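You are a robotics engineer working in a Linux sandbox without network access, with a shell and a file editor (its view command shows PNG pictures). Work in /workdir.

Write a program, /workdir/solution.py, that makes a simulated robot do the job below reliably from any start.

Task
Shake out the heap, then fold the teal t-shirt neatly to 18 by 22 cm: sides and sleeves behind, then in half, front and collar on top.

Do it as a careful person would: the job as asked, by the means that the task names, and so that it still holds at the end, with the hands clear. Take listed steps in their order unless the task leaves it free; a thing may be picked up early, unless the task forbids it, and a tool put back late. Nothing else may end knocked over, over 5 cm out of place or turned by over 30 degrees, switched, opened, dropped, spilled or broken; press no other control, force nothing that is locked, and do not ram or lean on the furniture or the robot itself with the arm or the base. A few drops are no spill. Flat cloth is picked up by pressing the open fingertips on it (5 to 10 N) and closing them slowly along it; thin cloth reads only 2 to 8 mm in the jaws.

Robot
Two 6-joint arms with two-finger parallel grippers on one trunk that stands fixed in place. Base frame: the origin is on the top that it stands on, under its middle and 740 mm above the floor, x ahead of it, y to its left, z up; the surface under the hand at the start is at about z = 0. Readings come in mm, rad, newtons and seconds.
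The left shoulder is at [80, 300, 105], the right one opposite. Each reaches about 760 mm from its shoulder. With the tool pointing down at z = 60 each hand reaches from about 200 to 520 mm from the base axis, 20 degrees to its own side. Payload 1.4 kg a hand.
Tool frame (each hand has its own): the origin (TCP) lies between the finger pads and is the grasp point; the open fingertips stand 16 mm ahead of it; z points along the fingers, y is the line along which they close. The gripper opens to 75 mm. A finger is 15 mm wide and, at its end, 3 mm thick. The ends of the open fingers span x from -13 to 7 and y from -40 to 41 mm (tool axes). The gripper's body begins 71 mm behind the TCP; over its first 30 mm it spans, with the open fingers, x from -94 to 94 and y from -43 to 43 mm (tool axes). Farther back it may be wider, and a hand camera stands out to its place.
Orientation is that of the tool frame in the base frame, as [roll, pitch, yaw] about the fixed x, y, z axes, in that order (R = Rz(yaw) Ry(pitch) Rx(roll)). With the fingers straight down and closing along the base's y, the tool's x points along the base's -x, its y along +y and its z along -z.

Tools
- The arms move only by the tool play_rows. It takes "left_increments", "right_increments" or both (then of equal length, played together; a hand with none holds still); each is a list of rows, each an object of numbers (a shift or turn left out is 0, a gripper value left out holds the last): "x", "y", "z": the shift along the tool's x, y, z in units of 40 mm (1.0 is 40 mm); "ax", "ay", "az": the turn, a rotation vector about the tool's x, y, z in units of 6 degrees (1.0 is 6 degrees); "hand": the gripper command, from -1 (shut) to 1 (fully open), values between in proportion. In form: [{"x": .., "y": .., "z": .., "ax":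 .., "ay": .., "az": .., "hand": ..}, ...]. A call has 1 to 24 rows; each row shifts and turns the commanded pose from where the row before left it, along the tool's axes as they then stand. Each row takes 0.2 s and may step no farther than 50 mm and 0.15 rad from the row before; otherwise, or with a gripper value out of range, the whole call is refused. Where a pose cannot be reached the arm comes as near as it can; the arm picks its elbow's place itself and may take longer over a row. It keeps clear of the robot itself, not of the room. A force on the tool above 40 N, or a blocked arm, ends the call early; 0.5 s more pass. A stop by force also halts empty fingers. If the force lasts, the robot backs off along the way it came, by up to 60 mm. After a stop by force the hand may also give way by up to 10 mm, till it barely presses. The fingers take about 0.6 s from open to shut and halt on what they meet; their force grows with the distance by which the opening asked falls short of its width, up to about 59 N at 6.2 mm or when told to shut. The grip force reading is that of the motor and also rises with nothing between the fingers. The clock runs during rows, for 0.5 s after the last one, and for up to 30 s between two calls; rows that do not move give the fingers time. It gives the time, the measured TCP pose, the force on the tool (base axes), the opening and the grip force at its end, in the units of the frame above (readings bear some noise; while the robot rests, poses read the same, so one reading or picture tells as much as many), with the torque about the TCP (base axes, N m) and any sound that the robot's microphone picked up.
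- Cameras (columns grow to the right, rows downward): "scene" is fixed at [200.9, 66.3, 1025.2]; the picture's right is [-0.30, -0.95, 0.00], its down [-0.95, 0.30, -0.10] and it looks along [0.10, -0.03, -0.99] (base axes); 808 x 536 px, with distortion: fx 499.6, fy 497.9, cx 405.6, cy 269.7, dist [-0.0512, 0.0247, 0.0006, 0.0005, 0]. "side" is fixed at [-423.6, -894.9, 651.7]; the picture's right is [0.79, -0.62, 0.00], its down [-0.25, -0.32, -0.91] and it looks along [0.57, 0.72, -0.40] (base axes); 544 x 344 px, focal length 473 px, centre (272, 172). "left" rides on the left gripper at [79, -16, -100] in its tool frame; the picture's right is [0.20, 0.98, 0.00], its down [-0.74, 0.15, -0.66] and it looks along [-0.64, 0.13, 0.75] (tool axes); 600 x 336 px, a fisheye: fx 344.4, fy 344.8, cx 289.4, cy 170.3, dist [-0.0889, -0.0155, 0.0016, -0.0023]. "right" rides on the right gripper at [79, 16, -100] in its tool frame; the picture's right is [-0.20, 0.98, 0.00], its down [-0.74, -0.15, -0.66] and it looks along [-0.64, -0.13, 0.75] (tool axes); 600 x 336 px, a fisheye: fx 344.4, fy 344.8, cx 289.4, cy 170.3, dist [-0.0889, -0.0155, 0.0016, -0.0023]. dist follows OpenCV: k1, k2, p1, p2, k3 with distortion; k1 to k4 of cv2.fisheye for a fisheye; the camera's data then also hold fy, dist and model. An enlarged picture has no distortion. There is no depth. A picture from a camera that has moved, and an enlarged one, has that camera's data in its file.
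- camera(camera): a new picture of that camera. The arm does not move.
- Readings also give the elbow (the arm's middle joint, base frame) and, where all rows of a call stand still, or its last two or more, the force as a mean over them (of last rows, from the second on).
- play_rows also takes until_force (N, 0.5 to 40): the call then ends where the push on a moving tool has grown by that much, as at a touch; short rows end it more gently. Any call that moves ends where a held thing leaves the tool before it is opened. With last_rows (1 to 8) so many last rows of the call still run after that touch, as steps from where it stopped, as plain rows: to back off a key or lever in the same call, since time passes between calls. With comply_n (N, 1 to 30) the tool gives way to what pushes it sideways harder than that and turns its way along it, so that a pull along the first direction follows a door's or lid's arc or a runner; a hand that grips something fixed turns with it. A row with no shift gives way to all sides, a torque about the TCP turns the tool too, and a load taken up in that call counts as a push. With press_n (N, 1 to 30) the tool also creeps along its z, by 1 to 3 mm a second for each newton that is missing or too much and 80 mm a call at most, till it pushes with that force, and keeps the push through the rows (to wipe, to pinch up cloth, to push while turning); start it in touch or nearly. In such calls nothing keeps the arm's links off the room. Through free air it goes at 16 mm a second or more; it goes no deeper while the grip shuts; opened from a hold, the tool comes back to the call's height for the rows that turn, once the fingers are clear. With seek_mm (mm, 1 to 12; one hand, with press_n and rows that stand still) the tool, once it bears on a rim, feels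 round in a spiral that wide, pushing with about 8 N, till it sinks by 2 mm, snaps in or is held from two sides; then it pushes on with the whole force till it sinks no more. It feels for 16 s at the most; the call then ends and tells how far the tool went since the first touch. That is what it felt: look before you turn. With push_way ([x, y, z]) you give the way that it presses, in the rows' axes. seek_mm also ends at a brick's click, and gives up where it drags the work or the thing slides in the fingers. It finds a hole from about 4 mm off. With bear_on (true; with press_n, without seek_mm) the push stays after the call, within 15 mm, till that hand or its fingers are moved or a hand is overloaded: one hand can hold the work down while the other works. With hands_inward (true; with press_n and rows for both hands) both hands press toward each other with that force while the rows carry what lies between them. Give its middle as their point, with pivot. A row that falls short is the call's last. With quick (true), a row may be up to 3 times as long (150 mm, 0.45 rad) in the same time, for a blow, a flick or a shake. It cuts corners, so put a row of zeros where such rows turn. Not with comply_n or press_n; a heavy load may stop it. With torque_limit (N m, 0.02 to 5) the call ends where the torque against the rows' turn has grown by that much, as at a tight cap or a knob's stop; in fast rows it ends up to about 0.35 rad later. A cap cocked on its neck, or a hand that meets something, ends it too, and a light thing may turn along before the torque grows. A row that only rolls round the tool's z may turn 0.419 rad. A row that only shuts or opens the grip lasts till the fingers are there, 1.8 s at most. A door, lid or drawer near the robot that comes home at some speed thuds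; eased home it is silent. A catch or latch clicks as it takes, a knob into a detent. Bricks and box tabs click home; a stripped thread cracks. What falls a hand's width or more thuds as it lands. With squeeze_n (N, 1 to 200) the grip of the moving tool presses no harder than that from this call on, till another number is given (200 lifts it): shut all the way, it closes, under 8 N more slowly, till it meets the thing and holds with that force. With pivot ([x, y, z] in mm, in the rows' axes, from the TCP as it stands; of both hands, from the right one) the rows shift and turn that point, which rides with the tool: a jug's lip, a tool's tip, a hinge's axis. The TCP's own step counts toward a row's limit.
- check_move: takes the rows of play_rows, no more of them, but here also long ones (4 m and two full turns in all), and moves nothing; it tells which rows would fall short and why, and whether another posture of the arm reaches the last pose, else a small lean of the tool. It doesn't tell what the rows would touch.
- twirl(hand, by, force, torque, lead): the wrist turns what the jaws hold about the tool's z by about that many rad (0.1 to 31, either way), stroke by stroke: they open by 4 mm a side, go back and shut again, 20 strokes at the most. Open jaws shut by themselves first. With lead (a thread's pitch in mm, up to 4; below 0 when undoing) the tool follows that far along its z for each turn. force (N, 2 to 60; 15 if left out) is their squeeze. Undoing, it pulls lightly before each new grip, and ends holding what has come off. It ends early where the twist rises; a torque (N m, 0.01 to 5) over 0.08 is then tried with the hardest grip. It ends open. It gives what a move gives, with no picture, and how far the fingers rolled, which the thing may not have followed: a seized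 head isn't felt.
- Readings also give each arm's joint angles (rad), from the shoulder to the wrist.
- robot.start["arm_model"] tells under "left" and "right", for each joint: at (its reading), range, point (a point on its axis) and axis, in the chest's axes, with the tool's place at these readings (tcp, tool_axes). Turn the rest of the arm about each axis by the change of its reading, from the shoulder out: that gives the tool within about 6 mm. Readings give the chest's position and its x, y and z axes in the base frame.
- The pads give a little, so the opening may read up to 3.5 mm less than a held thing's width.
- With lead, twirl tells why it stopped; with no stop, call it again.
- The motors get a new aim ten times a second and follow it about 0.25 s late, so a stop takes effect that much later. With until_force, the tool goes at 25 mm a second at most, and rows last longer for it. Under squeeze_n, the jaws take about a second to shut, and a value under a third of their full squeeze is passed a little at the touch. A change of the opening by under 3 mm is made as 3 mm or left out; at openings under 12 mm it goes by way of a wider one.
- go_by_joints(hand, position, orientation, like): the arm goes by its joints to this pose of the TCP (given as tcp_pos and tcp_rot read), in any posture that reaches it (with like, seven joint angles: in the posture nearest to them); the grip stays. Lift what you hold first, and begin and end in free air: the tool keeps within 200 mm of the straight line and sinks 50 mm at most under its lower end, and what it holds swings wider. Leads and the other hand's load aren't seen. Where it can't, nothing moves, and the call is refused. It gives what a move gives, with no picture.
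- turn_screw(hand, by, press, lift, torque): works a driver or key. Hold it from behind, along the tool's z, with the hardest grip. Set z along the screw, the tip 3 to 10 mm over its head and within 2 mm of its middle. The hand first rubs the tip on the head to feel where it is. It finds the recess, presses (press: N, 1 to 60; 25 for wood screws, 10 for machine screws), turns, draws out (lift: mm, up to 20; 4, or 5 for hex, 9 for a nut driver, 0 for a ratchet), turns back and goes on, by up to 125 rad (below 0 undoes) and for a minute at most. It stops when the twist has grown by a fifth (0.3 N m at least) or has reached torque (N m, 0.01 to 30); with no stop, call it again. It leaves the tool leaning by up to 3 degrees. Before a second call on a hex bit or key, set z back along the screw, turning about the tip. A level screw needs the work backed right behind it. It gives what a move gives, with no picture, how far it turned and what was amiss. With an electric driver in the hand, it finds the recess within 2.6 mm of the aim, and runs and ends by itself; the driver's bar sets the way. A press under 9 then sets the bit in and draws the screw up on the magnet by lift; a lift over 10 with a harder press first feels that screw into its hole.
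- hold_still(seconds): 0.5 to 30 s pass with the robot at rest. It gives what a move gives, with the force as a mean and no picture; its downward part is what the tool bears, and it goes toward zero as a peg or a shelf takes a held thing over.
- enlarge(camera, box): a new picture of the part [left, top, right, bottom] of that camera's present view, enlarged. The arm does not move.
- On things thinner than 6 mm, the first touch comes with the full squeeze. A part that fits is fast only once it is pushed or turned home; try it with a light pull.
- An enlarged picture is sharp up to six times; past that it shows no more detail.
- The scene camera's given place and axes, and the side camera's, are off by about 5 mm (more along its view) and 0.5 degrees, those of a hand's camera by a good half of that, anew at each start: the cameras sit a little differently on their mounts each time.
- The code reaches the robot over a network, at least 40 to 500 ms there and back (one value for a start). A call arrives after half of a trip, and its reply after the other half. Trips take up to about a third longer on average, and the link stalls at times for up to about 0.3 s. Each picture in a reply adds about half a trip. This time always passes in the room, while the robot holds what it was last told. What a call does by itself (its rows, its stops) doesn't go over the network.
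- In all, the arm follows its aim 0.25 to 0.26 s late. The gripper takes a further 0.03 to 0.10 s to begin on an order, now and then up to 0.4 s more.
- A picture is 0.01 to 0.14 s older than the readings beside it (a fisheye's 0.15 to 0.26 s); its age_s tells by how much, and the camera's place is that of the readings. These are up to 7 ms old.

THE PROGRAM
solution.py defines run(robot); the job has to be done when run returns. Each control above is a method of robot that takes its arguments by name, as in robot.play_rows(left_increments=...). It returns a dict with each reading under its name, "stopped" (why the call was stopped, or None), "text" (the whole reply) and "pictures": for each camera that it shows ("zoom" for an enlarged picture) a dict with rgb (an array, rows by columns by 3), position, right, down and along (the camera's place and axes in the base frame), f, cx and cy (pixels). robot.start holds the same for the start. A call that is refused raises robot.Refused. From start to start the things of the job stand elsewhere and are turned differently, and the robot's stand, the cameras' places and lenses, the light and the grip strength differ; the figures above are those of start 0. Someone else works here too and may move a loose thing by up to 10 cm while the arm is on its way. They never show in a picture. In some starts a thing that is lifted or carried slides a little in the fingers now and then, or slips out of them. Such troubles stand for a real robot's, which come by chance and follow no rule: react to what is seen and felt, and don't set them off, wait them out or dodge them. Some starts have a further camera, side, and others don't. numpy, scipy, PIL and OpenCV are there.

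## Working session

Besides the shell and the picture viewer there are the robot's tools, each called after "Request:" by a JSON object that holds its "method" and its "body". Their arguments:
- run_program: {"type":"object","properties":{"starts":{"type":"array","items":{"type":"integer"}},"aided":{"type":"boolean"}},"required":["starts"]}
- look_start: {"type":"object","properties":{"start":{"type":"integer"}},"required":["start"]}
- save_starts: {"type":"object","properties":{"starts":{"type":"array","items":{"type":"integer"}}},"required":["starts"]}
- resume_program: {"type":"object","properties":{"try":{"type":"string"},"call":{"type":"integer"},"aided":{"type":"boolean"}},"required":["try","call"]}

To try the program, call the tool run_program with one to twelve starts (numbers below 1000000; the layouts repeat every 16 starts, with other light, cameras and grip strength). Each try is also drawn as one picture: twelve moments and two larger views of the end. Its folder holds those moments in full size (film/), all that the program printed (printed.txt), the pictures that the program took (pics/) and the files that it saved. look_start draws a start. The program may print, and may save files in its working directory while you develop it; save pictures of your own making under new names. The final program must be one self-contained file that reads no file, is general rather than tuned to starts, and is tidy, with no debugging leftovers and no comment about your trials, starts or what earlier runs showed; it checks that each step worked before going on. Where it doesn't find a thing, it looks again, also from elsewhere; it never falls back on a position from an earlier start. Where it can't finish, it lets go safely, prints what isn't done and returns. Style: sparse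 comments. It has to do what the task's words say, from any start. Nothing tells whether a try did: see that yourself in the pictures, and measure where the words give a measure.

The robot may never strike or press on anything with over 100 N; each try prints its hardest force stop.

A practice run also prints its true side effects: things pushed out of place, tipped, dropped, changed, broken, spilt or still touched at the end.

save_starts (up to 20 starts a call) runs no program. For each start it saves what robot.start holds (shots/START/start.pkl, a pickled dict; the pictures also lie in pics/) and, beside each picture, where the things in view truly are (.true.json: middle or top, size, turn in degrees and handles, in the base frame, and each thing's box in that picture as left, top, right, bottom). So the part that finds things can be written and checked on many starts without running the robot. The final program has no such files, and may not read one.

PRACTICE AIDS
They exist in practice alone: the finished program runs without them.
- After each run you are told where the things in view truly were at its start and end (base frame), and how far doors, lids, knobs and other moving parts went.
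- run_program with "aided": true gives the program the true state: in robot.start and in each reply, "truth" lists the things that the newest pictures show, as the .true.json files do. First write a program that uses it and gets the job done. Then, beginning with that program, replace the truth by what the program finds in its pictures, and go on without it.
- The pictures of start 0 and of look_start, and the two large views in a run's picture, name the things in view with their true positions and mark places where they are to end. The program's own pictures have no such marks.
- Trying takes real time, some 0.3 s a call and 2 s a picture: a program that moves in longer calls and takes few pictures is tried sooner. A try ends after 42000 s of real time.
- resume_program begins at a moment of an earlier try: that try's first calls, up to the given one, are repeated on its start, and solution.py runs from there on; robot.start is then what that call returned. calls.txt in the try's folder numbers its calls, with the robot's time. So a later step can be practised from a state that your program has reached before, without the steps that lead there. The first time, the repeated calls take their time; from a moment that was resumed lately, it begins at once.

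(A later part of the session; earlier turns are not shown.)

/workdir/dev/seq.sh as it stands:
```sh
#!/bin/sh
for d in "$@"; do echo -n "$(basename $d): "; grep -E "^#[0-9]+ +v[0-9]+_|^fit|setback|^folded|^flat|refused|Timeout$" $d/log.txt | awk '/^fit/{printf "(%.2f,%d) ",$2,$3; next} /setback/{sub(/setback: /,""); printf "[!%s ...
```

```bash
cd /workdir && sed -n 361,720p dev/part1.py
```

```text
        self.covered = ((self.lookup > 1) & (self.lookup < np.array(picture["rgb"].shape[1::-1]) - 2)).all(axis=2)

    def top_view(self, picture):
        return cv2.remap(picture["rgb"], self.lookup, None, cv2.INTER_CUBIC, borderMode=cv2.BORDER_REPLICATE)

    def find_plate(self, grey, sign, reach=28):
        """True and seen place of a base plate's inner end, as complex numbers."""
        x, y = np.mgrid[15:106, 188:237]
        plate = (abs(x - 60) <= 34) & (y >= 200) & (np.hypot(abs(x - 60) - 20, y - 210) > 3)
        pattern = cv2.GaussianBlur(np.float32(~plate), (0, 0), 1.2)[:, ::int(sign)]
        row, column = int(15 - CORNER[0]) - reach, int(min(188 * sign, 236 * sign) - CORNER[1]) - reach
        window = np.s_[row:row + 91 + 2 * reach, column:column + 49 + 2 * reach]
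        match = cv2.matchTemplate(grey[window], np.ascontiguousarray(pattern), cv2.TM_CCOEFF_NORMED)
        down, across = np.unravel_index(match.argmax(), match.shape)
        if match.max() < 0.8 or self.covered[window][down:down + 91, across:across + 49].mean() < 0.85:
            return None
        true = complex(60, 205 * sign)
        return true, true + complex(down - reach, across - reach)

    def find_edge(self, top):
        """The table's far edge: the nearest sharp line right across, or a change of hue just before it."""
        strip = np.s_[:, int(-170 - CORNER[1]):int(170 - CORNER[1])]
        shade = np.log(cv2.GaussianBlur(np.float32(top), (0, 0), 1.0)[strip] + 20)
        shade[cv2.dilate(teal_in(top), disc(4))[strip] > 0] = np.nan
        change = shade[6:] - shade[:-6]
        x = np.arange(len(change)) + 3 + CORNER[0]
        sharp = np.linalg.norm(np.nanmedian(change, axis=1), axis=1) > 0.19
        end = x[(x > 330) & (sharp | (self.covered[strip][3:-3].mean(axis=1) < 0.6))].min(initial=620)
        tinted = abs(np.nanmedian(change @ [0, -1.15, 1], axis=1)) > 0.023
        return x[tinted & (x > end - 90) & (x < end - 9)].min(initial=end) + 3


class View:
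    """The shirt's silhouette in a top view, and what the arms hide."""

    def __init__(self, overhead, picture, arms):
        self.top = overhead.top_view(picture)
        teal = self.teal = teal_in(self.top) * overhead.covered
        outlines = cv2.findContours(cv2.morphologyEx(teal, cv2.MORPH_OPEN, disc(2)),
                                    cv2.RETR_EXTERNAL, cv2.CHAIN_APPROX_NONE)[0]
        outlines = sorted((line for line in outlines if cv2.contourArea(line) > 1500), key=cv2.contourArea)
        self.cloth = cv2.drawContours(np.zeros_like(teal), outlines, -1, 1, cv2.FILLED)
        self.points = np.argwhere(self.cloth) + CORNER
        self.outline = np.vstack([np.zeros((0, 2))] + [line[:, 0, ::-1] for line in outlines]) + CORNER
        self.print_area = int((cv2.erode(self.cloth, disc(6)) > teal).sum())

        hidden = np.uint8(~overhead.covered)
        for side in SIDES:
            balls = np.vstack([arms.balls(side)[:8], shoulder(side)])
            gain = (overhead.eye[2] - CLOTH_HEIGHT) / (overhead.eye[2] - balls[:, 2])
            pixels = (overhead.eye[:2] + (balls - overhead.eye)[:, :2] * gain[:, None] - CORNER)[:, ::-1]
            for a, b, size in ((0, 1, 22), (1, 2, 45), (2, 3, 40), (4, 4, 28), (3, 5, 38), (3, 6, 38),
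                                 (6, 7, 40), (7, 7, 55), (7, 8, 42)):
                cv2.line(hidden, *(tuple(map(int, pixels[end])) for end in (a, b)), 1, int(2 * size * gain[b]))
        self.hidden = hidden > self.cloth
        self.in_view = self.sample(cv2.dilate(np.uint8(self.hidden), disc(5)), self.outline) == 0
        self.table_edge = overhead.table_edge
        self.overhangs = self.points[:, 0].max(initial=0) > self.table_edge - 8

    @staticmethod
    def sample(image, points):
        index = np.clip(np.round(points - CORNER).astype(int), 0, np.array(VIEW_SHAPE) - 1)
        return image[index[..., 0], index[..., 1]]

    def inward(self, place):
        return unit(self.points[np.hypot(*(self.points - place).T) < 45].mean(axis=0) - place)

    def corners(self, merit, depth):
        """Pinch places and closing headings at the outline's points of most merit, best first."""
        merit = merit - 1000.0 * ~self.in_view
        for _ in range(6):
            place = self.outline[merit.argmax()]
            inward = self.inward(place)
            yield place + depth * inward, angle(inward) + np.pi / 2
            merit = np.where(np.hypot(*(self.outline - place).T) < 70, -np.inf, merit)

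    def sharpness(self, scale=15):
        return 0.5 - self.sample(cv2.GaussianBlur(np.float32(self.cloth), (0, 0), scale), self.outline)

    def lobes(self, shun=None):
        """Parts that stick out of the heap and are wide enough to pinch by themselves."""
        bulk = cv2.morphologyEx(self.cloth, cv2.MORPH_OPEN, disc(48))
        wide = cv2.dilate(cv2.morphologyEx(self.cloth, cv2.MORPH_OPEN, disc(14)), disc(2))
        if bulk.any():
            merit = self.sample(cv2.distanceTransform(1 - bulk, cv2.DIST_L2, 5), self.outline)
        else:
            merit = np.hypot(*(self.outline - self.points.mean(axis=0)).T)
        merit = (merit + 150 * self.sharpness()) * self.sample(wide, self.outline)
        if shun is not None:
            merit = merit - 500 * (np.hypot(*(self.outline - shun[:2]).T) < 100)
        return self.corners(merit, 15)

    def tail(self, hand):
        merit = np.hypot(*(self.outline - hand[:2]).T) + 150 * self.sharpness()
        return next(self.corners(merit, 21))

    def hanging_corners(self, hand, other):
        """Corners of the cloth that trails from two hands, those on the first hand's side favoured."""
        along = unit(hand[:2] - other[:2])
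        offset = self.outline - (hand[:2] + other[:2]) / 2
        depth = abs(offset @ [along[1], -along[0]])
        merit = depth + 0.1 * offset @ along + 600 * self.sharpness(18)
        return self.corners(merit - 300 * (depth < 0.55 * depth.max()), 10)

    def square_end(self):
        """Left and right corner of a hem-like square end that faces the robot, and how well it fits."""
        signs = np.where(self.cloth, 1.0, -1.0) * ~self.hidden
        signs = np.pad(np.float32(signs[::4, ::4]), 50)
        x, y = 4.0 * np.mgrid[-50:51, -50:51]
        best = (-1.0, None)
        for turn in np.radians(np.arange(-40, 41, 2.5)):
            ahead, across = heading(turn), heading(turn + np.pi / 2)
            deep, wide = x * ahead[0] + y * ahead[1], abs(x * across[0] + y * across[1])
            for half in (135, 143, 151, 159):
                inside = np.minimum(deep, half - wide)
                pattern = np.float32(np.sign(inside) * (abs(abs(inside) - 12) < 8) * (deep < 110))
                match = cv2.matchTemplate(signs, pattern / abs(pattern).sum(), cv2.TM_CCORR)
                if match.max() > best[0]:
                    middle = 4 * np.array(np.unravel_index(match.argmax(), match.shape)) + CORNER
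                    best = match.max(), {side: middle + SIGN[side] * half * across for side in SIDES}
        return best[1], best[0]

    def extreme(self, near, within, way):
        """The outline's point farthest along a way within a circle, or the circle's centre."""
        points = self.outline[np.hypot(*(self.outline - near).T) < within]
        if not len(points):
            return near
        return points[points @ way > (points @ way).max() - 1.5].mean(axis=0)

    def neck(self, near):
        """The middle between the collar's two points."""
        return np.mean([self.extreme(near + [0, 65 * sign], 60, unit([1, 0.2 * sign])) for sign in SIGN.values()], axis=0)

    def border(self, origin, along, outward, first, last):
        """Stations along a line and how far out the cloth reaches there; hidden ones are left out."""
        s, out = (self.outline - origin) @ along, (self.outline - origin) @ outward
        bands = (np.flatnonzero(abs(s - station) < 3) for station in np.arange(first, last, 6))
        found = np.array([band[out[band].argmax()] for band in bands if len(band)], int)
        found = found[self.in_view[found]]
        return s[found], out[found]

    def packet(self):
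        """Area of the silhouette's hull, and of the print that shows well inside it."""
        hull = cv2.convexHull(np.int32(self.outline - CORNER)[:, ::-1].copy())
        inside = cv2.fillConvexPoly(np.zeros_like(self.teal), hull, 1)
        return inside.sum(), (cv2.erode(inside, disc(15)) > self.teal).sum()

    def differs(self, earlier):
        return cv2.erode(np.uint8((self.cloth > earlier.cloth) & ~earlier.hidden), disc(5)).sum() > 400


class Frame:
    """Axes of the shirt lying lengthwise: s from the hem toward the collar, v to the left."""

    def __init__(self, view, folded=(), half_width=None):
        near, far = view.points[:, 0].min(initial=999), view.points[:, 0].max(initial=0)
        if far - near < 200:
            raise Setback("the shirt does not lie lengthwise")
        self.origin, self.along, self.across = np.array([near, 0.0]), heading(0), heading(np.pi / 2)
        edges = {side: SIGN[side] * straight(*self.side(view, side, 380 if side in folded else 220)) for side in SIDES}
        middle, self.half_width = (edges["left"] + edges["right"]) / 2, (edges["left"] - edges["right"]) / 2
        if len(folded) == 1:
            middle = edges[OTHER[folded[0]]] + SIGN[folded[0]] * half_width
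        waist, neck = self.world(110, middle(110)), self.world(far - near, middle(far - near))
        if len(folded) < 2 and not view.overhangs:
            neck = view.neck(neck)
        self.origin, self.along = waist, unit(neck - waist)
        self.across = heading(angle(self.along) + np.pi / 2)
        self.origin = self.world(-straight(*self.end(view, -1))(0), 0)
        s, v = self.local(view.points).T
        self.length = SHIRT_LENGTH if view.overhangs else s[abs(v) < 70].max(initial=0)
        self.crease_length = min(self.length - 45, view.table_edge - 65 - self.origin[0])

    def local(self, points):
        return (points - self.origin) @ np.array([self.along, self.across]).T

    def world(self, s, v):
        return self.origin + s * self.along + v * self.across

    def side(self, view, side, last, first=25):
        return view.border(self.origin, self.along, self.across * SIGN[side], first, last)

    def end(self, view, sign):
        return view.border(self.origin, self.across, self.along * sign, -66, 67)

    def reach(self, view, side, s):
        """How far the cloth reaches to one side at a station, or beside it where that is hidden."""
        for span in (6, 18, 36, 72):
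            out = self.side(view, side, s + span + 1, s - span)[1]
            if len(out):
                return out.max()
        raise Setback("the shirt's edge is not to be seen")


# ---------------------------------------------------------------- folds

class SideFold:
    """One hand turns the sleeve over while the other comes across and turns the edge near the hem.

    Places are pairs of distance from the shirt's middle and height.
    """

    POSTURES = (45, 17, -41), (45, 13, -45), (38, 10, -41), (60, 12, -41), (75, 8, -35), (92, 0, -33)

    def __init__(self, arms, view, frame, side, stance):
        self.arms, self.frame, self.side, self.helper = arms, frame, side, OTHER[side]
        near, self.lean, self.toward = stance
        on_table = view.table_edge - 32 - frame.world(0, 180 * SIGN[side])[0]
        self.station = {side: min(frame.length - 125, on_table), self.helper: near}
        edge = {hand: frame.reach(view, side, s) for hand, s in self.station.items()}
        # The crossing hand leans outward, for its outer finger has to scrape the table.
        self.grip = self.step({side: (edge[side] - 5, 0), self.helper: (edge[self.helper] - 8, 0)}, -0.11, 36)
        self.cramped = between(*(posture(hand, *self.grip[hand][:2])[1] for hand in SIDES)) < 14

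        # The second crease makes up for the first. The bunched sleeve takes up some cloth.
        self.opposite = frame.side(view, self.helper, frame.crease_length)
        opposite = straight(*self.opposite, most=115)
        self.line, self.arcs = {}, {}
        for hand, widest, taken_up, low in ((side, 90, 40, 25), (self.helper, 96, 13, 28)):
            start, across = edge[hand] - 13, opposite(self.station[hand])
            self.line[hand] = np.clip(STRIP_WIDTH - across, 78, widest) if across > 50 else STRIP_WIDTH / 2
            if hand == side and view.overhangs:  # a shoulder that hangs over the table's edge stays behind
                self.line[hand] -= 10
            self.arcs[hand] = swing(start, min(2 * self.line[hand] - start + taken_up, start - 90), low, 9)
        self.end = {hand: arc[-1] for hand, arc in self.arcs.items()}

    def step(self, places, share=1, gap=None, **pace):
        sign, turn = SIGN[self.side], spin(UP * angle(self.frame.along))
        axes = {self.side: spin([sign * (0.04 + 0.1 * share), 0, 0]) @ mirrored_axes(self.side, self.toward, 12, 0),
                self.helper: spin([0, np.radians(self.lean), 0]) @ mirrored_axes(self.helper, -90, 45 * share, -90)}
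        return dict({hand: self.arms.like(hand, at(self.frame.world(self.station[hand], v * sign), z), turn @ axes[hand], gap)
                     for hand, (v, z) in places.items()}, **pace)

    def carry(self):
        return [self.step({hand: self.arcs[hand][row] for hand in SIDES}, (row + 1) / 9) for row in range(9)]

    def draw_in(self, view):
        """Steps that roll the crease farther in where it is seen to lie too far out."""
        s, out = self.frame.side(view, self.helper, 245)
        slid = np.median(np.interp(s, *self.opposite) - out) if len(s) > 3 else 7  # a pinch draws the shirt toward it
        s, out = self.frame.side(view, self.side, 190)
        steps = []
        for hand, part in ((self.helper, s < 90), (self.side, s > 130)):
            excess = np.median(out[part]) - slid - self.line[hand] if part.sum() > 2 else 0
            if excess > 7:
                self.end[hand] = self.end[hand] - (min(2 * excess - 6, 45), 0)
                steps = [self.step(self.end, pace=15)]
        return steps

    def leave(self):
        """The fingers open a little and slide out inward, clear of the layer below."""
        sleeve, hem = self.end[self.side], self.end[self.helper]
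        return [self.step(self.end, gap=28),
                self.step({self.side: sleeve + (-35, 0), self.helper: hem + (-28, 6)}, pace=15),
                self.step({self.side: (sleeve[0] + 10, 100), self.helper: (-100, 90)})]


class HalfFold:
    """Both hands carry the shoulders to the hem, low, so that the sleeves stay in.

    Places are pairs of distance from the hem and height.
    """

    POSTURES = (-70, 26, 8), (-70, 28, 0), (-55, 28, 0), (-55, 16, 0), (-50, 4, 0)
    GRIP = np.array([-45, 32, 0])

    def __init__(self, arms, frame, stations, posture, short=0):
        self.arms, self.frame, self.posture = arms, frame, np.array(posture)
        self.held = {side: (s, frame.local(arms.tip(side)[:2])[1]) for side, s in stations.items()}
        self.end = {side: np.array([2 * FOLDED_LENGTH + short - s, 18]) for side, s in stations.items()}

    @classmethod
    def grip(cls, arms, frame, places, upright=0):
        axes = {side: spin(UP * angle(frame.along)) @ mirrored_axes(side, *cls.GRIP - (0, upright, 0)) for side in SIDES}
        return {side: arms.like(side, at(frame.world(*places[side]), 0), axes[side], 36) for side in SIDES}

    @classmethod
    def at_shoulders(cls, arms, view, frame):
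        """A grip close beside the collar; cloth beyond the fingers would flip back in the fold."""
        middle = np.clip(frame.local(view.neck(frame.world(frame.length, 0)))[1], -10, 10)
        places = {}
        for side in SIDES:
            v = middle + 65 * SIGN[side]
            edge = view.border(frame.origin, frame.across, frame.along, v - 3, v + 4)[1]
            if view.overhangs or not len(edge):
                raise Setback(f"the {side} shoulder is not to be seen")
            places[side] = edge.mean() - 12, v
        return cls.grip(arms, frame, places)

    @classmethod
    def at_waist(cls, arms, view, frame):
        return cls.grip(arms, frame, {side: (225, SIGN[side] * (frame.reach(view, side, 225) - 24)) for side in SIDES}, 11)

    def step(self, places, share=1, gap=None, **pace):
        poses = {}
        for side, (s, z) in places.items():
            place = self.frame.world(s, self.held[side][1])
            # The tilt keeps the wrist between its own base and the other wrist.
            aside = SIGN[side] * place[1]
            posture = self.posture + (0, np.clip(0.4 * (np.clip(aside, 64, 75) - aside), -self.posture[1], 10), 0)
            toward, tilt, lean = self.GRIP + (posture - self.GRIP) * share
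            axes = spin([0, -np.radians(lean), 0]) @ mirrored_axes(side, toward, tilt, 0)
            poses[side] = self.arms.like(side, at(place, z), spin(UP * angle(self.frame.along) * (1 - share)) @ axes, gap)
        return dict(poses, **pace)

    def carry(self):
        return [self.step({side: self.end[side] + (87, 62) for side in SIDES}, 0.8, pace=30), self.step(self.end, pace=20)]

    def pleat(self, way):
        """From a hold halfway along the strip, lays its lower part in a pleat that shortens it."""
        self.end = {side: np.array([s - way, 34]) for side, (s, _) in self.held.items()}
        return [self.step({side: (s - 0.3 * way, 62) for side, (s, _) in self.held.items()}, 0.3, pace=20),
                self.step({side: self.end[side] + (10, 22) for side in SIDES}, 0.9, pace=20), self.step(self.end, pace=20)]

    def leave(self, slide=-22):
        """The fingers open a little, stroke the cloth's end flat and rise clear of it."""
        slid = self.step({side: self.end[side] + (slide, -3) for side in SIDES}, gap=22, pace=12)
        clear = {side: self.arms.like(side, slid[side].tip + [2, 22 * SIGN[side], 70], mirrored_axes(side, -58, 27, 0), 22)
                 for side in SIDES}
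        return [self.step(self.end, gap=22), slid, dict(clear, pace=24)]
```

```bash
cd /workdir && cat dev/part2.py
```

```text
# ---------------------------------------------------------------- the job

class Job:
    def __init__(self, robot):
        self.robot = robot
        self.overhead = Overhead(robot.start["pictures"]["scene"])
        self.edge = self.overhead.table_edge
        # An edge that the hands overhang at rest has no wall behind it.
        self.arms = Arms(robot, self.edge if self.edge > 480 else 620)
        self.shunned = self.stale = self.half_width = None
        self.by_hem = self.hem_seen = self.regripped = self.face_up = False
        self.latest, self.hem_tries = "left", 0

    def look(self):
        return View(self.overhead, self.robot.camera(camera="scene")["pictures"]["scene"], self.arms)

    def survey(self):
        """A view with the hands out of the way, and elsewhere if the shirt is not seen then."""
        arms = self.arms
        if any(np.linalg.norm(arms.aim[side].tip - arms.parked(side).tip) > 20 for side in SIDES):
            arms.move(*self.retreat(SIDES))
        arms.reset_aim(SIDES)
        view = self.look()
        if len(view.points) < 12000:
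            arms.move(arms.pair(380, 200, 300))
            view = max(view, self.look(), key=lambda seen: len(seen.points))
        if len(view.points) < 4000:
            raise Setback("the shirt is not to be seen")
        return view

    def opening(self, sides, gap=60, poses=None):
        return {side: (poses or self.arms.aim)[side]._replace(gap=gap) for side in sides}

    def raised(self, poses, by, **pace):
        return dict({side: self.arms.like(side, tip + by * UP, axes, gap) for side, (tip, axes, gap) in poses.items()}, **pace)

    def retreat(self, sides):
        """Steps that take open hands up from the cloth and park them."""
        arms = self.arms
        rise = {side: arms.like(side, at(arms.aim[side].tip, max(arms.aim[side].tip[2], 110))) for side in sides}
        return dict(rise, pace=50), {side: arms.parked(side, 75) for side in sides}

    def let_go(self, *sides):
        self.arms.move(self.opening(sides), *self.retreat(sides))
        self.arms.reset_aim(sides)

    def grip_for(self, targets, gap):
        """Pinching poses for targets of place and closing heading; None if one is out of reach."""
        arms, grip = self.arms, {}
        poses = {side: arms.free(side, at(targets[side][0], 0), tilt=0.3) if side in targets else arms.pose(side)
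                 for side in SIDES}
        for side, (place, closing) in targets.items():
            axes = pinch_axes(side, place, closing, arms.wall, posture(OTHER[side], *poses[OTHER[side]][:2])[1])
            if axes is None or not 105 < place[0] < self.edge - 12:
                return None
            poses[side] = grip[side] = Pose(at(place, 0), axes, gap)
        return grip

    def pinch(self, targets, gap, seen=None):
        grip = self.grip_for(targets, gap)
        if not grip:
            raise Setback("the place to pinch is out of reach")
        self.grasp(grip, {side: heading(closing - np.pi / 2) for side, (_, closing) in targets.items()}, seen)

    def grasp(self, grip, inward, seen=None, over=85):
        """Pinches the cloth; a hand that misses tries again farther inward. seen is checked again on arrival."""
        arms = self.arms
        arms.move(self.raised(grip, over))
        if seen is not None and self.look().differs(seen):
            raise Setback("the shirt has been moved")
        poses = {side: pose._replace(tip=pose.tip + arms.swivel_lag(side)) for side, pose in grip.items()}
        steps, empty = [], list(grip)
        for lean in (0.09, 0.06, 0):
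            arms.move(*steps, self.raised(poses, 22, pace=50), self.raised(poses, -7, rows=2))
            landed = {side: arms.tip(side) for side in empty}
            pressed = {side: self.pressing(side) for side in empty}
            arms.move(pressed, self.opening(empty, 0, pressed))
            # A very thin hold is at the cloth's rim and will do only as a last resort.
            empty = [side for side in empty if not arms.holds(side, 1.15 if lean else 0.3)]
            if not empty:
                return
            steps = [self.raised(self.opening(grip, 0), 40), {"rows": 1}]
            for side, (tip, axes, gap) in poses.items():
                if side in empty:
                    # The hand has slid toward the finger that bore the load; the other one is lowered.
                    slid = np.sign((arms.tip(side) - landed[side]) @ axes[:, 1])
                    poses[side] = Pose(tip + at(5 * inward[side], 0), axes @ spin([-slid * lean, 0, 0]), gap)
                else:
                    poses[side] = Pose(at(tip, 10), axes)
        arms.move(*steps)
        raise Setback(f"the {empty[0]} hand caught no cloth")

    def pressing(self, side):
        """The pose in which the fingertips, now on the cloth or nearly, press with about 7 N."""
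        aim, sunk, push = self.arms.aim[side], -self.arms.lag(side)[2], self.arms.state[side + "_force"][2]
        return aim._replace(tip=aim.tip - UP * max(0, 8 - sunk, min(2 * (7 - push), 19 - sunk)))

    def shake(self, top):
        low = {side: pose._replace(tip=pose.tip - 110 * UP) for side, pose in top.items()}
        return [dict(low, rows=1), dict(top, rows=1)] * 2 + [{"rows": 1}]

    # ---- shaking out

    def shake_out(self):
        """Goes from hold to hold until the shirt lies flat, face down, its hem toward the robot."""
        self.by_hem, self.hem_tries, in_a_row = False, 0, 0
        while self.arms.state["clock"] < LAST_SHAKE and in_a_row < 6:
            holding = [side for side in SIDES if self.arms.holds(side)]
            try:
                if not holding:
                    self.take_hold()
                elif len(holding) == 1:
                    self.take_tail(holding[0])
                elif not self.by_hem:
                    self.spread()
                elif self.lay_by_hem():
                    return
                in_a_row = 0
            except Setback as trouble:
                print("setback:", trouble)
                self.by_hem, in_a_row = False, in_a_row + 1
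                empty = [side for side in SIDES if not self.arms.holds(side)]
                if empty and in_a_row < 3:
                    self.let_go(*empty)
                else:
                    self.give_up_hold()
        raise Setback("the shirt could not be spread out")

    def take_hold(self):
        view = self.survey()
        corners, fit = view.square_end()
        needed, self.hem_seen = 0.78 if self.hem_seen else 0.86, False
        if fit > needed and self.hem_tries < 3 and self.grip_for(self.hem_targets(view, corners), 40):
            return self.take_hem(view, corners)
        self.hem_tries = 0
        for lobe in view.lobes(self.shunned):
            for side in SIDES:
                if self.grip_for({side: lobe}, 50):
                    self.stale = side  # a hold on the heap takes in too much cloth to be kept
                    return self.pinch({side: lobe}, 50, view)
        raise Setback("no corner of the shirt is within reach")

    def take_hem(self, view, corners):
        try:
            self.pinch(self.hem_targets(view, corners), 40, view)
            self.by_hem = self.half_span() > 112
        except Setback:
            self.hem_tries += 1
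            self.hem_seen = True
            self.let_go(*SIDES)
            raise

    @staticmethod
    def hem_targets(view, corners):
        across = unit(corners["left"] - corners["right"])
        outward = {side: unit([-across[1], across[0]] + SIGN[side] * across) for side in SIDES}
        return {side: (view.extreme(corners[side], 50, way) - 22 * way, angle(-way) + np.pi / 2)
                for side, way in outward.items()}

    def take_tail(self, side):
        """Hangs the shirt from one hand, draws it out on the table and pinches its far end."""
        arms, sign = self.arms, SIGN[side]
        # If the same hand takes the far end, the shirt comes to lie the other way up.
        taker, self.face_up = side if self.face_up else OTHER[side], False
        x, y, z = arms.aim[side].tip

        def to(*tip, **pace):
            return {side: arms.free(side, tip), **pace}

        top = to(260, -200 * sign, 540)
        arms.move(to(max(x, 200), 0.8 * y, max(z, 170)), to(260, -40 * sign, 380), top, *self.shake(top),
                  {"rows": 1}, holding=[side])
        arms.move(to(260, -200 * sign, 480, pace=60), to(270, 60 * sign, 270, pace=60),
                  to(280, 310 * sign, 95, pace=60), holding=[side])
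        self.regripped, self.shunned = False, None
        view = self.look()
        tail = view.tail(arms.tip(side)) if len(view.points) else None
        if tail is None or not self.grip_for({taker: tail}, 40):
            arms.move(to(280, 100 * sign, 50))
            self.shunned = arms.tip(side)
            return self.let_go(side)
        if taker == side:
            self.let_go(side)
        self.pinch({taker: tail}, 40)
        self.latest, stale, self.stale = taker, self.stale, None
        if taker != side and (side == stale or self.half_span() < 175):
            self.let_go(side)

    def lift(self, x, half, z):
        arms = self.arms
        rise = {side: arms.free(side, [max(tip[0], 230), tip[1], max(tip[2], 130)])
                for side, (tip, _, _) in arms.aim.items()}
        return rise, arms.pair(max(x, 300), half - 15, 280), arms.pair(x, half, z)

    def half_span(self):
        return np.linalg.norm(self.arms.tip("left") - self.arms.tip("right")) / 2

    def spread(self):
        """Shakes the shirt between both hands, lays it down and takes a better hold."""
        arms = self.arms
        half = min(self.half_span() + 8, 215)
        arms.move(*self.lift(245, half, 470), holding=SIDES)
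        while arms.lag("left")[1] - arms.lag("right")[1] < 15 and half < 245:
            half += 16
            arms.move(arms.pair(245, half, 470), holding=SIDES)
        half = self.half_span() - 10
        end = min(arms.wall - 65, 470)
        top = arms.pair(245, half, 470)
        arms.move(top, *self.shake(top), arms.pair(max(210, half - 10), half, 398, rows=2),
                  arms.pair(295, half, 215, pace=50), arms.pair(end, half, 60, pace=50), holding=SIDES)
        view, hands = self.look(), (arms.tip(self.latest), arms.tip(OTHER[self.latest]))
        if end > self.edge - 40:  # nothing is let go beyond the table's edge
            arms.move(arms.pair(end - 25, half, 85, pace=35), arms.pair(self.edge - 48, half, 75, pace=35), holding=SIDES)
        if view.square_end()[1] > 0.86:
            self.hem_seen = True
            self.let_go(*SIDES)
        elif half < 155 and len(view.points) > 100000 and not self.hem_tries:
            self.by_hem = True
        elif len(view.points) > 42000 and not self.regripped:
            self.regrip(view, hands)
        else:
            # The new hold is given up, and then the old one too.
            self.stale = OTHER[self.latest]
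            self.let_go(self.latest)

    def regrip(self, view, hands):
        """The hand nearer to the corner that hangs between the hands takes that corner instead."""
        arms = self.arms
        place, _ = next(view.hanging_corners(*hands))
        side = "left" if place[1] > 0 else "right"
        for last in (False, True):
            arms.move(self.opening([side]), {side: arms.free(side, [400, 300 * SIGN[side], 170])})
            view = self.look()
            target = min(view.hanging_corners(*hands), key=lambda corner: np.linalg.norm(corner[0] - place))
            try:
                self.pinch({side: target}, 30)
                self.latest, self.regripped = side, True
                return
            except Setback:
                if last:
                    raise

    def lay_by_hem(self):
        """Shakes the shirt by its hem and lays it down collar first; tells whether it then lies right."""
        arms = self.arms
        half = max(self.half_span() + 6, 130)
        far = min(arms.wall - 24, 535)
        near = max(far - 437, 84) if self.edge > 480 else 84
        top = arms.pair(330, half, 490)
        arms.move(*self.lift(330, half, 490), *self.shake(top), holding=SIDES)

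        def end(x, z, **pace):
            return dict({side: arms.like(side, [x, half * SIGN[side], z], mirrored_axes(side, -50, 4, 0))
                         for side in SIDES}, **pace)

        arms.move(arms.pair(far - 30, half, 470, rows=4), arms.pair(far, half, 450, rows=2), arms.pair(far, half, 410, rows=2),
                  arms.pair(far - 40, half, 370, pace=35), arms.pair(300, half, 200, pace=45), end(near + 55, 40, pace=45),
                  end(near, 10, pace=30), end(near, -2), holding=SIDES)
        self.by_hem, self.face_up = False, self.look().print_area > 1200
        if self.face_up:
            arms.move(*self.lift(300, half, 300), holding=SIDES)
            self.let_go("left")
            return False
        arms.move(self.opening(SIDES, 38), end(near + 10, 60, pace=40), arms.pair(230, 220, 120), self.retreat(SIDES)[1])
        self.hem_tries += 1
        return self.lies_flat(self.survey())

    def lies_flat(self, view):
        frame = Frame(view)
        out = np.concatenate([frame.side(view, side, 220)[1] for side in SIDES])
        half, self.half_width = np.median(out), frame.half_width
        shoulders = min(frame.reach(view, side, frame.length - 125) for side in SIDES)
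        return (frame.length > SHIRT_LENGTH - 25 and half > 140 and np.percentile(abs(out - half), 90) < 14
                and shoulders > half - 15 and abs(frame.across[0]) < 0.2 and view.print_area < 800)

    # ---- folding

    def inspect(self, folded):
        """A view of the shirt and its axes; the sides that are folded have to show straight creases."""
        view = self.survey()
        frame = Frame(view, folded, self.half_width)
        for side in folded:
            out = frame.side(view, side, frame.crease_length)[1]
            if len(out) < 20 or np.percentile(abs(out - STRIP_WIDTH / 2), 88) > 20:
                raise Setback(f"the {side} side is not folded straight")
        return view, frame

    def choose(self, folds, steps):
        """The first way of folding that the arms can reach."""
        for fold in folds:
            if self.arms.reaches(*steps(fold)):
                return fold
        raise Setback("the fold is out of reach")

    def try_grasp(self, grip, inward, view):
        try:
            self.grasp(grip, inward, view, 60)
            return True
        except Setback as trouble:
            print("setback:", trouble)
            self.let_go(*SIDES)
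            return False

    def fold_sides(self):
        self.fold_side("left", ())
        self.fold_side("right", ("left",))

    def fold_side(self, side, folded):
        for _ in range(2):
            view, frame = self.inspect(folded)
            plans = [SideFold(self.arms, view, frame, side, stance) for stance in SideFold.POSTURES]
            fold = self.choose(sorted(plans, key=lambda plan: plan.cramped),
                               lambda plan: [self.raised(plan.grip, 60), plan.grip, self.opening(SIDES, 0, plan.grip),
                                             *plan.carry(), *plan.leave()])
            if self.try_grasp(fold.grip, dict.fromkeys(SIDES, -SIGN[side] * frame.across), view):
                fold.station = {hand: frame.local(self.arms.aim[hand].tip[:2])[0] for hand in SIDES}
                self.arms.move(*fold.carry(), holding=SIDES)
                return self.arms.move(*fold.draw_in(self.look()), *fold.leave(), self.retreat(SIDES)[1])
        raise Setback(f"the {side} edge could not be picked up")

    def take_strip(self, grip_in):
        """Pinches the strip as seen afresh; gives its axes and the length of cloth between the hem and each hand."""
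        for _ in range(2):
            view = self.survey()
            frame = Frame(view, SIDES)
            inward = {side: -0.6 * (frame.along + SIGN[side] * frame.across) for side in SIDES}
            grip = grip_in(self.arms, view, frame)
            if self.try_grasp(grip, inward, view):
                pleated = SHIRT_LENGTH - frame.length
                return frame, {side: frame.local(pose.tip[:2])[0] + pleated for side, pose in grip.items()}
        raise Setback("the folded strip could not be picked up")

    def withdraw(self, steps):
        """Lets go step by step. One that is cut short does no harm: the next view tells how the cloth lies."""
        for step in [*steps, self.arms.pair(230, 220, 120)]:
            with suppress(Setback):
                self.arms.move(step)

    def bring_collar_up(self):
        """Draws a collar that hangs over the table's edge onto the table."""
        frame, stations = self.take_strip(HalfFold.at_waist)
        way = frame.origin[0] + SHIRT_LENGTH + 28 - self.edge
        fold = self.choose((HalfFold(self.arms, frame, stations, posture) for posture in HalfFold.POSTURES),
                           lambda plan: plan.pleat(way) + plan.leave(0))
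        self.arms.move(*fold.pleat(way), holding=SIDES)
        self.withdraw(fold.leave(0))

    def fold_in_half(self):
        arms = self.arms
        if self.inspect(SIDES)[0].overhangs:
            self.bring_collar_up()
        frame, stations = self.take_strip(HalfFold.at_shoulders)
        # The strip is drawn straight and its hem clear of the camera post's foot.
        way = max(0, min(100 + SHIRT_LENGTH - frame.origin[0] - frame.length,
                         arms.wall - 46 - max(arms.tip(side)[0] for side in SIDES)))
        drawn = {side: arms.like(side, at(arms.tip(side)[:2] + way * frame.along, 18)) for side in SIDES}
        arms.move(dict(drawn, pace=14), self.raised(drawn, 74, pace=20), holding=SIDES)
        frame = Frame(self.look(), SIDES)
        plans = (HalfFold(arms, frame, stations, posture, short) for short in (-10, 2, 14, 26) for posture in HalfFold.POSTURES)
        fold = self.choose(plans, lambda plan: plan.carry() + plan.leave())
        arms.move(*fold.carry(), holding=SIDES)
        self.withdraw(fold.leave())
        self.check_packet()

    def check_packet(self):
        view = self.survey()
        width, length = sorted(cv2.minAreaRect(np.float32(view.outline))[1])
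        area, print_area = view.packet()
        if max(abs(length - FOLDED_LENGTH), abs(width - FOLDED_WIDTH)) > 20 or area < 0.88 * width * length:
            raise Setback(f"it measures {width / 10:.1f} by {length / 10:.1f} cm, or is uneven")
        if print_area < 2200:
            raise Setback("its front is not on top")
        if np.hypot(*view.outline.T).min() < POST_FOOT + 5:
            raise Setback("it lies against the camera post")

    def give_up_hold(self):
        """Lowers whatever is held, lets go and parks the hands."""
        arms = self.arms
        for _ in range(2):
            try:
                held = {side: arms.like(side, np.minimum(arms.aim[side].tip, [self.edge - 55, np.inf, 60]))
                        for side in SIDES if arms.holds(side)}
                if held:
                    arms.move(held)
                return self.let_go(*SIDES)
            except Setback:
                with suppress(Setback):
                    arms.move(self.opening(SIDES))


def run(robot):
    job = Job(robot)
    stages = {"shaken out": job.shake_out, "folded at its sides": job.fold_sides, "folded in half": job.fold_in_half}
    for _ in range(4):
        done = 0
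        try:
            for stage in stages.values():
                stage()
                done += 1
            print("The shirt is shaken out and folded.")
            return
        except Setback as trouble:
            print("setback:", trouble)
            job.give_up_hold()
        if job.arms.state["clock"] > LAST_BEGINNING:
            break
    print(f"Not done: the shirt is not properly {', nor '.join(list(stages)[done:])}.")
```

```bash
cd /workdir && ls runs | tail -30 && cat dev/hook.py && cat dev/exp.py && sh dev/seq.sh runs/039_* | cut -c1-900
```

```text
032_start128
032_start129
032_start130
032_start131
032_start132
032_start133
032_start134
032_start135
032_start136
032_start137
032_start146
032_start162
033_start0
034_start137
035_start137
036_start137
037_start114
038_start114
039_start138
039_start139
039_start140
039_start141
039_start142
039_start143
039_start144
039_start147
039_start149
039_start178
039_start194
039_start210


# ================================================================ development only
import os, pickle, time, sys, traceback, builtins
START = int((re.findall(r'_start(\d+)', os.getcwd()) or [-1])[-1])
LOG = open('log.txt', 'w'); T0 = time.time(); COUNT = [0, 0]; LIMIT = [9999]
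np.set_printoptions(precision=2, suppress=True, linewidth=200)
def print(*a): builtins.print(*a, file=LOG, flush=True)
class Timeout(Exception): pass
class Spy:
    def __init__(s, robot): s.r = robot; s.Refused = robot.Refused; s.start = s.last = robot.start if 'scene' in (robot.start.get('pictures') or {}) else {**robot.start, **robot.camera(camera='scene')}
    def __getattr__(s, name):
        def call(**kw):
            s.last = getattr(s.r, name)(**kw); COUNT[1] += 1; return s.last
        return call
_move = Arms.move
def move(self, *steps, **kw):
    if self.state['clock'] > LIMIT[0]: raise Timeout()
    try: _move(self, *steps, **kw)
    finally:
        r = self.state
        odd = [l for l in r['text'].split('\n') if not l.startswith(('left_', 'right_', 'chest', 'clock', 'stops so')) and 'joints allow' not in l]
        if odd: print('   !', odd)
        print(f"#{COUNT[1]} [{r['clock']:.1f}|{time.time()-T0:.0f}] {sys._getframe(1).f_code.co_name}", ' | '.join(
            f"{k[0]} {np.round(self.tip(k)).astype(int)} e{np.round(-self.lag(k)).astype(int)} F{np.round(r[k+'_force']).astype(int)} o{r[k+'_opening']} f{r[k+'_finger_force']:.0f} t{np.degrees(np.arcsin(self.pose(k).axes[2,1])):.0f}" for k in SIDES if any(k in s for s in steps)))
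Arms.move = move
_look = Job.look
def px(p): return tuple(int(v) for v in (np.asarray(p)[:2] - CORNER)[::-1])
def save(view): cv2.imwrite(view.name + '.jpg', view.im[::-1, ::-1, ::-1][60:, 160:880])
def look(self):
    view = _look(self); r = self.robot.last; p = r['pictures']['scene']; call = COUNT[1]
    f = sys._getframe(1); tag = f.f_code.co_name
    if tag == 'grasp': return view
    if tag == 'survey': tag = f.f_back.f_code.co_name
    if tag == 'inspect': tag = f.f_back.f_back.f_code.co_name
    truth = ([t for t in r.get('truth') or [] if 'shirt' in t['name']] or [None])[0]
    rec = {'scene': p, 'truth': truth, 'read': {k: v for k, v in self.arms.state.items() if k != 'pictures'}}
    view.im = view.top.copy()
    if len(view.points) and ZOOM:
        uv = View.sample(self.overhead.lookup.transpose(2, 0, 1)[0], view.outline), View.sample(self.overhead.lookup.transpose(2, 0, 1)[1], view.outline)
        box = [max(uv[0].min() - 8, 0), max(uv[1].min() - 8, 0), min(uv[0].max() + 8, 807), min(uv[1].max() + 8, 535)]
        if tag.startswith(('fold', 'lay', 'take_st', 'check')) and f.f_code.co_name == 'survey':
            rec['zoom'] = self.robot.enlarge(camera='scene', box=[int(v) for v in box])['pictures']['zoom']
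    COUNT[0] += 1; view.name = f'v{COUNT[0]:02d}_{tag}'
    pickle.dump(rec, open(view.name + '.pkl', 'wb'))
    if 'zoom' in rec: cv2.imwrite('z' + view.name[1:] + '.jpg', rec['zoom']['rgb'][..., ::-1])
    print(f'#{call}   ', view.name, 'area', len(view.points), 'print', view.print_area, *(('open', truth['lies_open'], 'top', truth['top_z'], np.array(truth['own_corners'] + [truth['neck']]).astype(int).tolist()) if truth else ()))
    if truth:
        for q in truth['own_corners'] + [truth['neck']]: cv2.circle(view.im, px(q), 4, (255, 0, 0), 1)
    self.shown = view; save(view)
    return view
Job.look = look
_grasp = Job.grasp
def grasp(self, poses, *a):
    for k, (tip, axes, gap) in poses.items():
        d = axes[:2, 1]; xy = tip[:2]
        cv2.line(self.shown.im, px(xy + gap / 2 * d), px(xy - gap / 2 * d), (255, 255, 0), 2)
        print('    pinch', k, xy, 'closing %.0f' % np.degrees(angle(d)), 'fingers', axes[:, 2])
    save(self.shown)
    return _grasp(self, poses, *a)
Job.grasp = grasp
_path = Arms.path
def path(self, steps):
    out = _path(self, steps); least = (999,)
    for i in range(len(next(iter(out.values())))):
        now = {k: out[k][i] if k in out else self.aim[k] for k in SIDES}
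        a, b = (posture(k, *now[k][:2])[1] for k in SIDES)
        d = np.linalg.norm(a[:, None] - b, axis=2) - RADII[:, None] - RADII
        least = min(least, (round(d.min()), 'row', i, 'balls', *map(int, np.unravel_index(d.argmin(), d.shape))))
        for k in out:
            m = room(k, *now[k][:2], self.wall)
            if m < 0.0: print('    ? room', k, i, now[k].tip, round(m, 2))
    if least[0] < 15: print('    ? arms apart', least)
    return out
Arms.path = path
def after(cls, name, report):
    real = getattr(cls, name)
    def patched(self, *a, **k):
        out = real(self, *a, **k); report(self, out, *a); return out
    setattr(cls, name, patched)
after(View, 'square_end', lambda s, out: print('fit', out[1], 0))
def frame_report(s, out, view, folded=(), *a):
    print('frame', s.origin, s.along, s.length)
    for k in folded or SIDES: print('   side', k, s.side(view, k, s.length - 20)[1][::4].round())
after(Frame, '__init__', frame_report)
after(Job, 'lies_flat', lambda s, out, *a: print('flat', out))
after(Job, 'choose', lambda s, f, *a: isinstance(f, SideFold) and print('   sidefold', f.lean, f.cramped, [(k, int(f.station[k]), int(v[0][0]), int(v[-1][0])) for k, v in f.arcs.items()]))
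after(SideFold, 'draw_in', lambda s, out, view: print('   held crease', s.frame.side(view, s.side, 330)[1][::4].round(), 'from', s.frame.side(view, s.side, 330)[0][::4].round(), 'opp', (lambda a, b: (a[::4].round(), (np.interp(a, *s.opposite) - b)[::4].round()))(*s.frame.side(view, s.helper, 245)), 'line', [round(v) for v in s.line.values()], 'draw', bool(out), s.end))
after(HalfFold, '__init__', lambda s, out, *a: print("   halffold", a[3:], {k: np.round(v) for k, v in s.held.items()}))
after(Arms, 'reaches', lambda s, out, *a: out or print('plan refused', s.robot.last['text'][:300]))
def packet_report(s, out):
    w, l = sorted(cv2.minAreaRect(np.float32(s.outline))[1]); print('folded', w, l, out[0] / w / l, out[1], np.hypot(*s.points.T).min())
after(View, 'packet', packet_report)
ZOOM = True
full_run = run
def run(robot):
    print('began', time.strftime('%H:%M:%S'), os.getcwd())
    try: experiment(Spy(robot))
    except Exception: print(traceback.format_exc())
def experiment(robot):
    LIMIT[0] = 280
    full_run(robot)
039_start138: 01th:25 (0.50,0) 02tt:49 03tt:59 04sd:79 (0.74,0) 05rp:81 06sd:85 (0.98,0) 07th:85 (0.98,0) 08ly:111 09ly:133 flat? 10fs:133 11fs:57 12fs:98 13fs:37 14fi:66 15ts:66 16fi:66 17c_:25 <175x211 0.95 6942> 
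039_start139: 01th:26 (0.51,0) 02tt:59 03tt:45 04sd:63 (0.72,0) 05rp:65 06sd:44 (0.76,0) 07tt:43 08tt:52 09sd:76 (0.73,0) 10rp:81 11sd:93 (0.98,0) 12th:101 (1.00,0) 13ly:115 14ly:131 flat? 15fs:131 16fs:67 17fs:101 18fs:27 19fi:62 20ts:62 [!the left hand caught no cloth] 21ts:63 [!a move ended early: stopped in row 7 (left] 22th:64 (0.56,0) TIMEOUT
039_start140: 01th:27 (0.51,0) 02tt:49 03tt:50 04sd:95 (0.75,0) 05rp:91 06sd:96 (0.94,0) 07th:99 (0.94,0) 08ly:104 09ly:132 flat? 10fs:132 11fs:61 12fs:99 13fs:38 14fi:69 15ts:69 16fi:72 17c_:30 <195x210 0.92 5985> 
039_start141: 01th:27 (0.51,0) 02tt:48 03tt:54 04sd:79 (0.70,0) 05rp:70 06sd:113 (0.68,0) 07tt:55 08tt:54 09sd:96 (0.77,0) 10rp:97 11sd:95 (0.86,0) 12tt:49 13tt:51 14sd:70 (0.68,0) 15rp:73 16sd:119 (0.71,0) 17tt:65 18tt:56 19sd:84 (0.76,0) 20rp:82 TIMEOUT
039_start142: 01th:27 (0.54,0) 02tt:57 03tt:59 04sd:75 (0.72,0) 05rp:80 06sd:83 (0.95,0) 07th:89 (0.95,0) 08ly:114 09ly:137 flat? 10fs:137 11fs:60 12fs:100 13fs:35 14fi:68 15ts:68 16fi:68 17c_:28 <169x214 0.97 6283> 
039_start143: 01th:28 (0.52,0) 02tt:58 03tt:58 04sd:85 (0.72,0) 05rp:86 06sd:91 (0.99,0) 07th:97 (0.99,0) 08ly:105 09ly:134 flat? 10fs:134 11fs:63 12fs:102 13fs:41 14fi:74 15ts:74 16fi:77 xx17c_:30 <185x215 0.97 6325> 
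039_start144: 01th:25 (0.51,0) 02tt:55 03tt:48 04sd:77 (0.75,0) 05rp:79 06sd:91 (0.99,0) 07th:99 (0.99,0) 08ly:117 09ly:137 flat? 10fs:137 11fs:63 12fs:100 13fs:33 14fi:66 15ts:66 16fi:64 17c_:28 <168x216 0.96 5628> 
039_start147: 01th:25 (0.50,0) 02tt:43 03tt:56 04sd:81 (0.74,0) 05rp:81 06sd:90 (0.99,0) 07th:93 (0.96,0) 08ly:111 09ly:135 flat? 10fs:135 11fs:62 12fs:102 13fs:35 14fi:67 15ts:67 16fi:66 17c_:24 <167x206 0.98 7160> 
039_start149: 01th:25 (0.52,0) 02tt:45 03tt:51 04sd:71 (0.74,0) 05rp:78 06sd:85 (0.97,0) 07th:94 (0.98,0) 08ly:115 09ly:133 flat? 10fs:133 11fs:60 12fs:98 [!the left side is not folded straight] 13th:98 (0.73,0) 14tt:50 15tt:66 16sd:76 (0.74,0) 17rp:79 18sd:85 (0.98,0) 19th:91 (0.98,0) 20ly:118 21ly:135 flat? 22fs:136 23fs:66 24fs:104 25fs:37 26fi:69 27ts:69 28fi:66 29c_:31 <180x214 0.98 5794> 
039_start178: 01th:26 (0.58,0) 02tt:44 03tt:54 04sd:72 (0.76,0) 05rp:2 06rp:0 
039_start194: 01th:25 (0.56,0) 02tt:39 03tt:55 04sd:78 (0.74,0) 05rp:46 06sd:85 (0.98,0) 07th:54 (0.92,0) 08ly:91 09ly:109 flat? 10fs:109 11fs:41 12fs:74 [!the left side is not folded straight] 13th:74 (0.73,0) 14tt:38 15tt:45 16sd:17 (0.54,0) 17tt:40 18tt:53 19sd:62 (0.60,0) 20rp:32 21sd:21 (0.58,0) 22tt:47 23tt:56 24sd:67 (0.77,0) 25rp:6 TIMEOUT
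039_start210: 01th:25 (0.56,0) 02tt:35 03tt:52 04sd:77 (0.75,0) 05rp:51 06sd:85 (0.99,0) 07th:60 (0.88,0) 08ly:89 09ly:107 flat? 10fs:107 11fs:47 12fs:79 13fs:26 14fi:55 15ts:55 [!a move fell short] 16ts:55 [!a move fell short] [!a move fell short] [!a move fell short] [!a move fell short] [!a move fell short] [!a move fell short] [!a move fell short] [!a move fell short] 
```

```bash
cd /workdir && cat dev/fake3.py; cat dev/top.py; cat dev/sub.py; nproc; free -g
```

```text
"""kinematic stand-in that feeds given saved pictures in turn: fake3.py START pkl..."""
import sys,os,pickle,runpy,numpy as np
sys.path.insert(0,'/workdir/dev')
from fake import Fake
class F(Fake):
    def camera(s,camera):
        f=sys._getframe(1); names=[]
        while f: names.append(f.f_code.co_name); f=f.f_back
        if 'grasp' not in names: s.i+=1
        d=pickle.load(open(s.files[min(s.i,len(s.files)-1)],'rb'))
        r=s.reply(); r['pictures'][camera]=d['scene']; s.t+=.3; return r
    def reply(s):
        r=Fake.reply(s); tip={k:s.p[k]+s.R[k]@[-3,0,16] for k in s.p}
        for k in s.p: r[k+'_tcp_pos'][2]+=max(0,2-tip[k][2])
        return r
no=int(sys.argv[1]); files=[os.path.abspath(f) for f in sys.argv[2:]]
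d=f'/tmp/fake/x_start{no}'; os.makedirs(d,exist_ok=True); os.chdir(d)
r=F(no%16); r.i=-1; r.files=files; r.start['pictures']['scene']=pickle.load(open(files[0],'rb'))['scene']
runpy.run_path('/workdir/solution.py')['run'](r); print(open('log.txt').read())
"""metric top views with a grid from saved zooms: top.py out.png cols pkl..."""
import sys,pickle,os
exec(open('/workdir/dev/part1.py').read())
def top(f,k=1.15,x0=30,x1=570,y=240):
    d=pickle.load(open(f,'rb')); run=os.path.dirname(f); no=int(run.split('_start')[-1])
    pic=d.get('zoom',d['scene']); ov=Overhead(d['scene'])
    first=sorted(g for g in os.listdir(run) if g.endswith('.pkl'))[0]
    X,Y=np.meshgrid(np.arange(x1,x0,-1/k),np.arange(y,-y,-1/k),indexing='ij')
    got={}
    class O(Overhead):
        def set_up(s,p,shift,scale): got['c']=shift,scale; Overhead.set_up(s,p,shift,scale)
    O(pickle.load(open(os.path.join(run,first),'rb'))['scene']); shift,scale=got['c']
    z=(X+1j*Y)*scale+shift; P=np.dstack([z.real,z.imag,np.full(X.shape,8.)])
    im=cv2.remap(d['scene']['rgb'],project(d['scene'],P),None,cv2.INTER_CUBIC)
    if 'zoom' in d: cv2.remap(pic['rgb'],project(pic,P),None,cv2.INTER_CUBIC,dst=im,borderMode=cv2.BORDER_TRANSPARENT)
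    im=np.ascontiguousarray(im[...,::-1])
    for x in range(50,x1,50):
        for yy in range(-200,201,50): cv2.drawMarker(im,(int((y-yy)*k),int((x1-x)*k)),(0,0,255) if yy==0 or x%100==0 and yy%100==0 else (0,0,0),cv2.MARKER_CROSS,5)
        if x%100==0: cv2.putText(im,str(x),(2,int((x1-x)*k)+4),0,.4,(0,0,160))
    cv2.putText(im,os.path.basename(run)+'/'+os.path.basename(f)[:-4],(2,12),0,.45,(0,0,255)); return im
ims=[top(f) for f in sys.argv[3:]]; c=int(sys.argv[2]); ims+=[ims[0]*0]*(-len(ims)%c)
cv2.imwrite(sys.argv[1],np.vstack([np.hstack(ims[i:i+c]) for i in range(0,len(ims),c)]))
def sub(f, pairs):
    s=open(f).read()
    for a,b in pairs:
        assert s.count(a)==1,(s.count(a),a)
        s=s.replace(a,b)
    open(f,'w').write(s)
2
               total        used        free      shared  buff/cache   available
Mem:               3           0           3           0           0           3
Swap:              0           0           0
```

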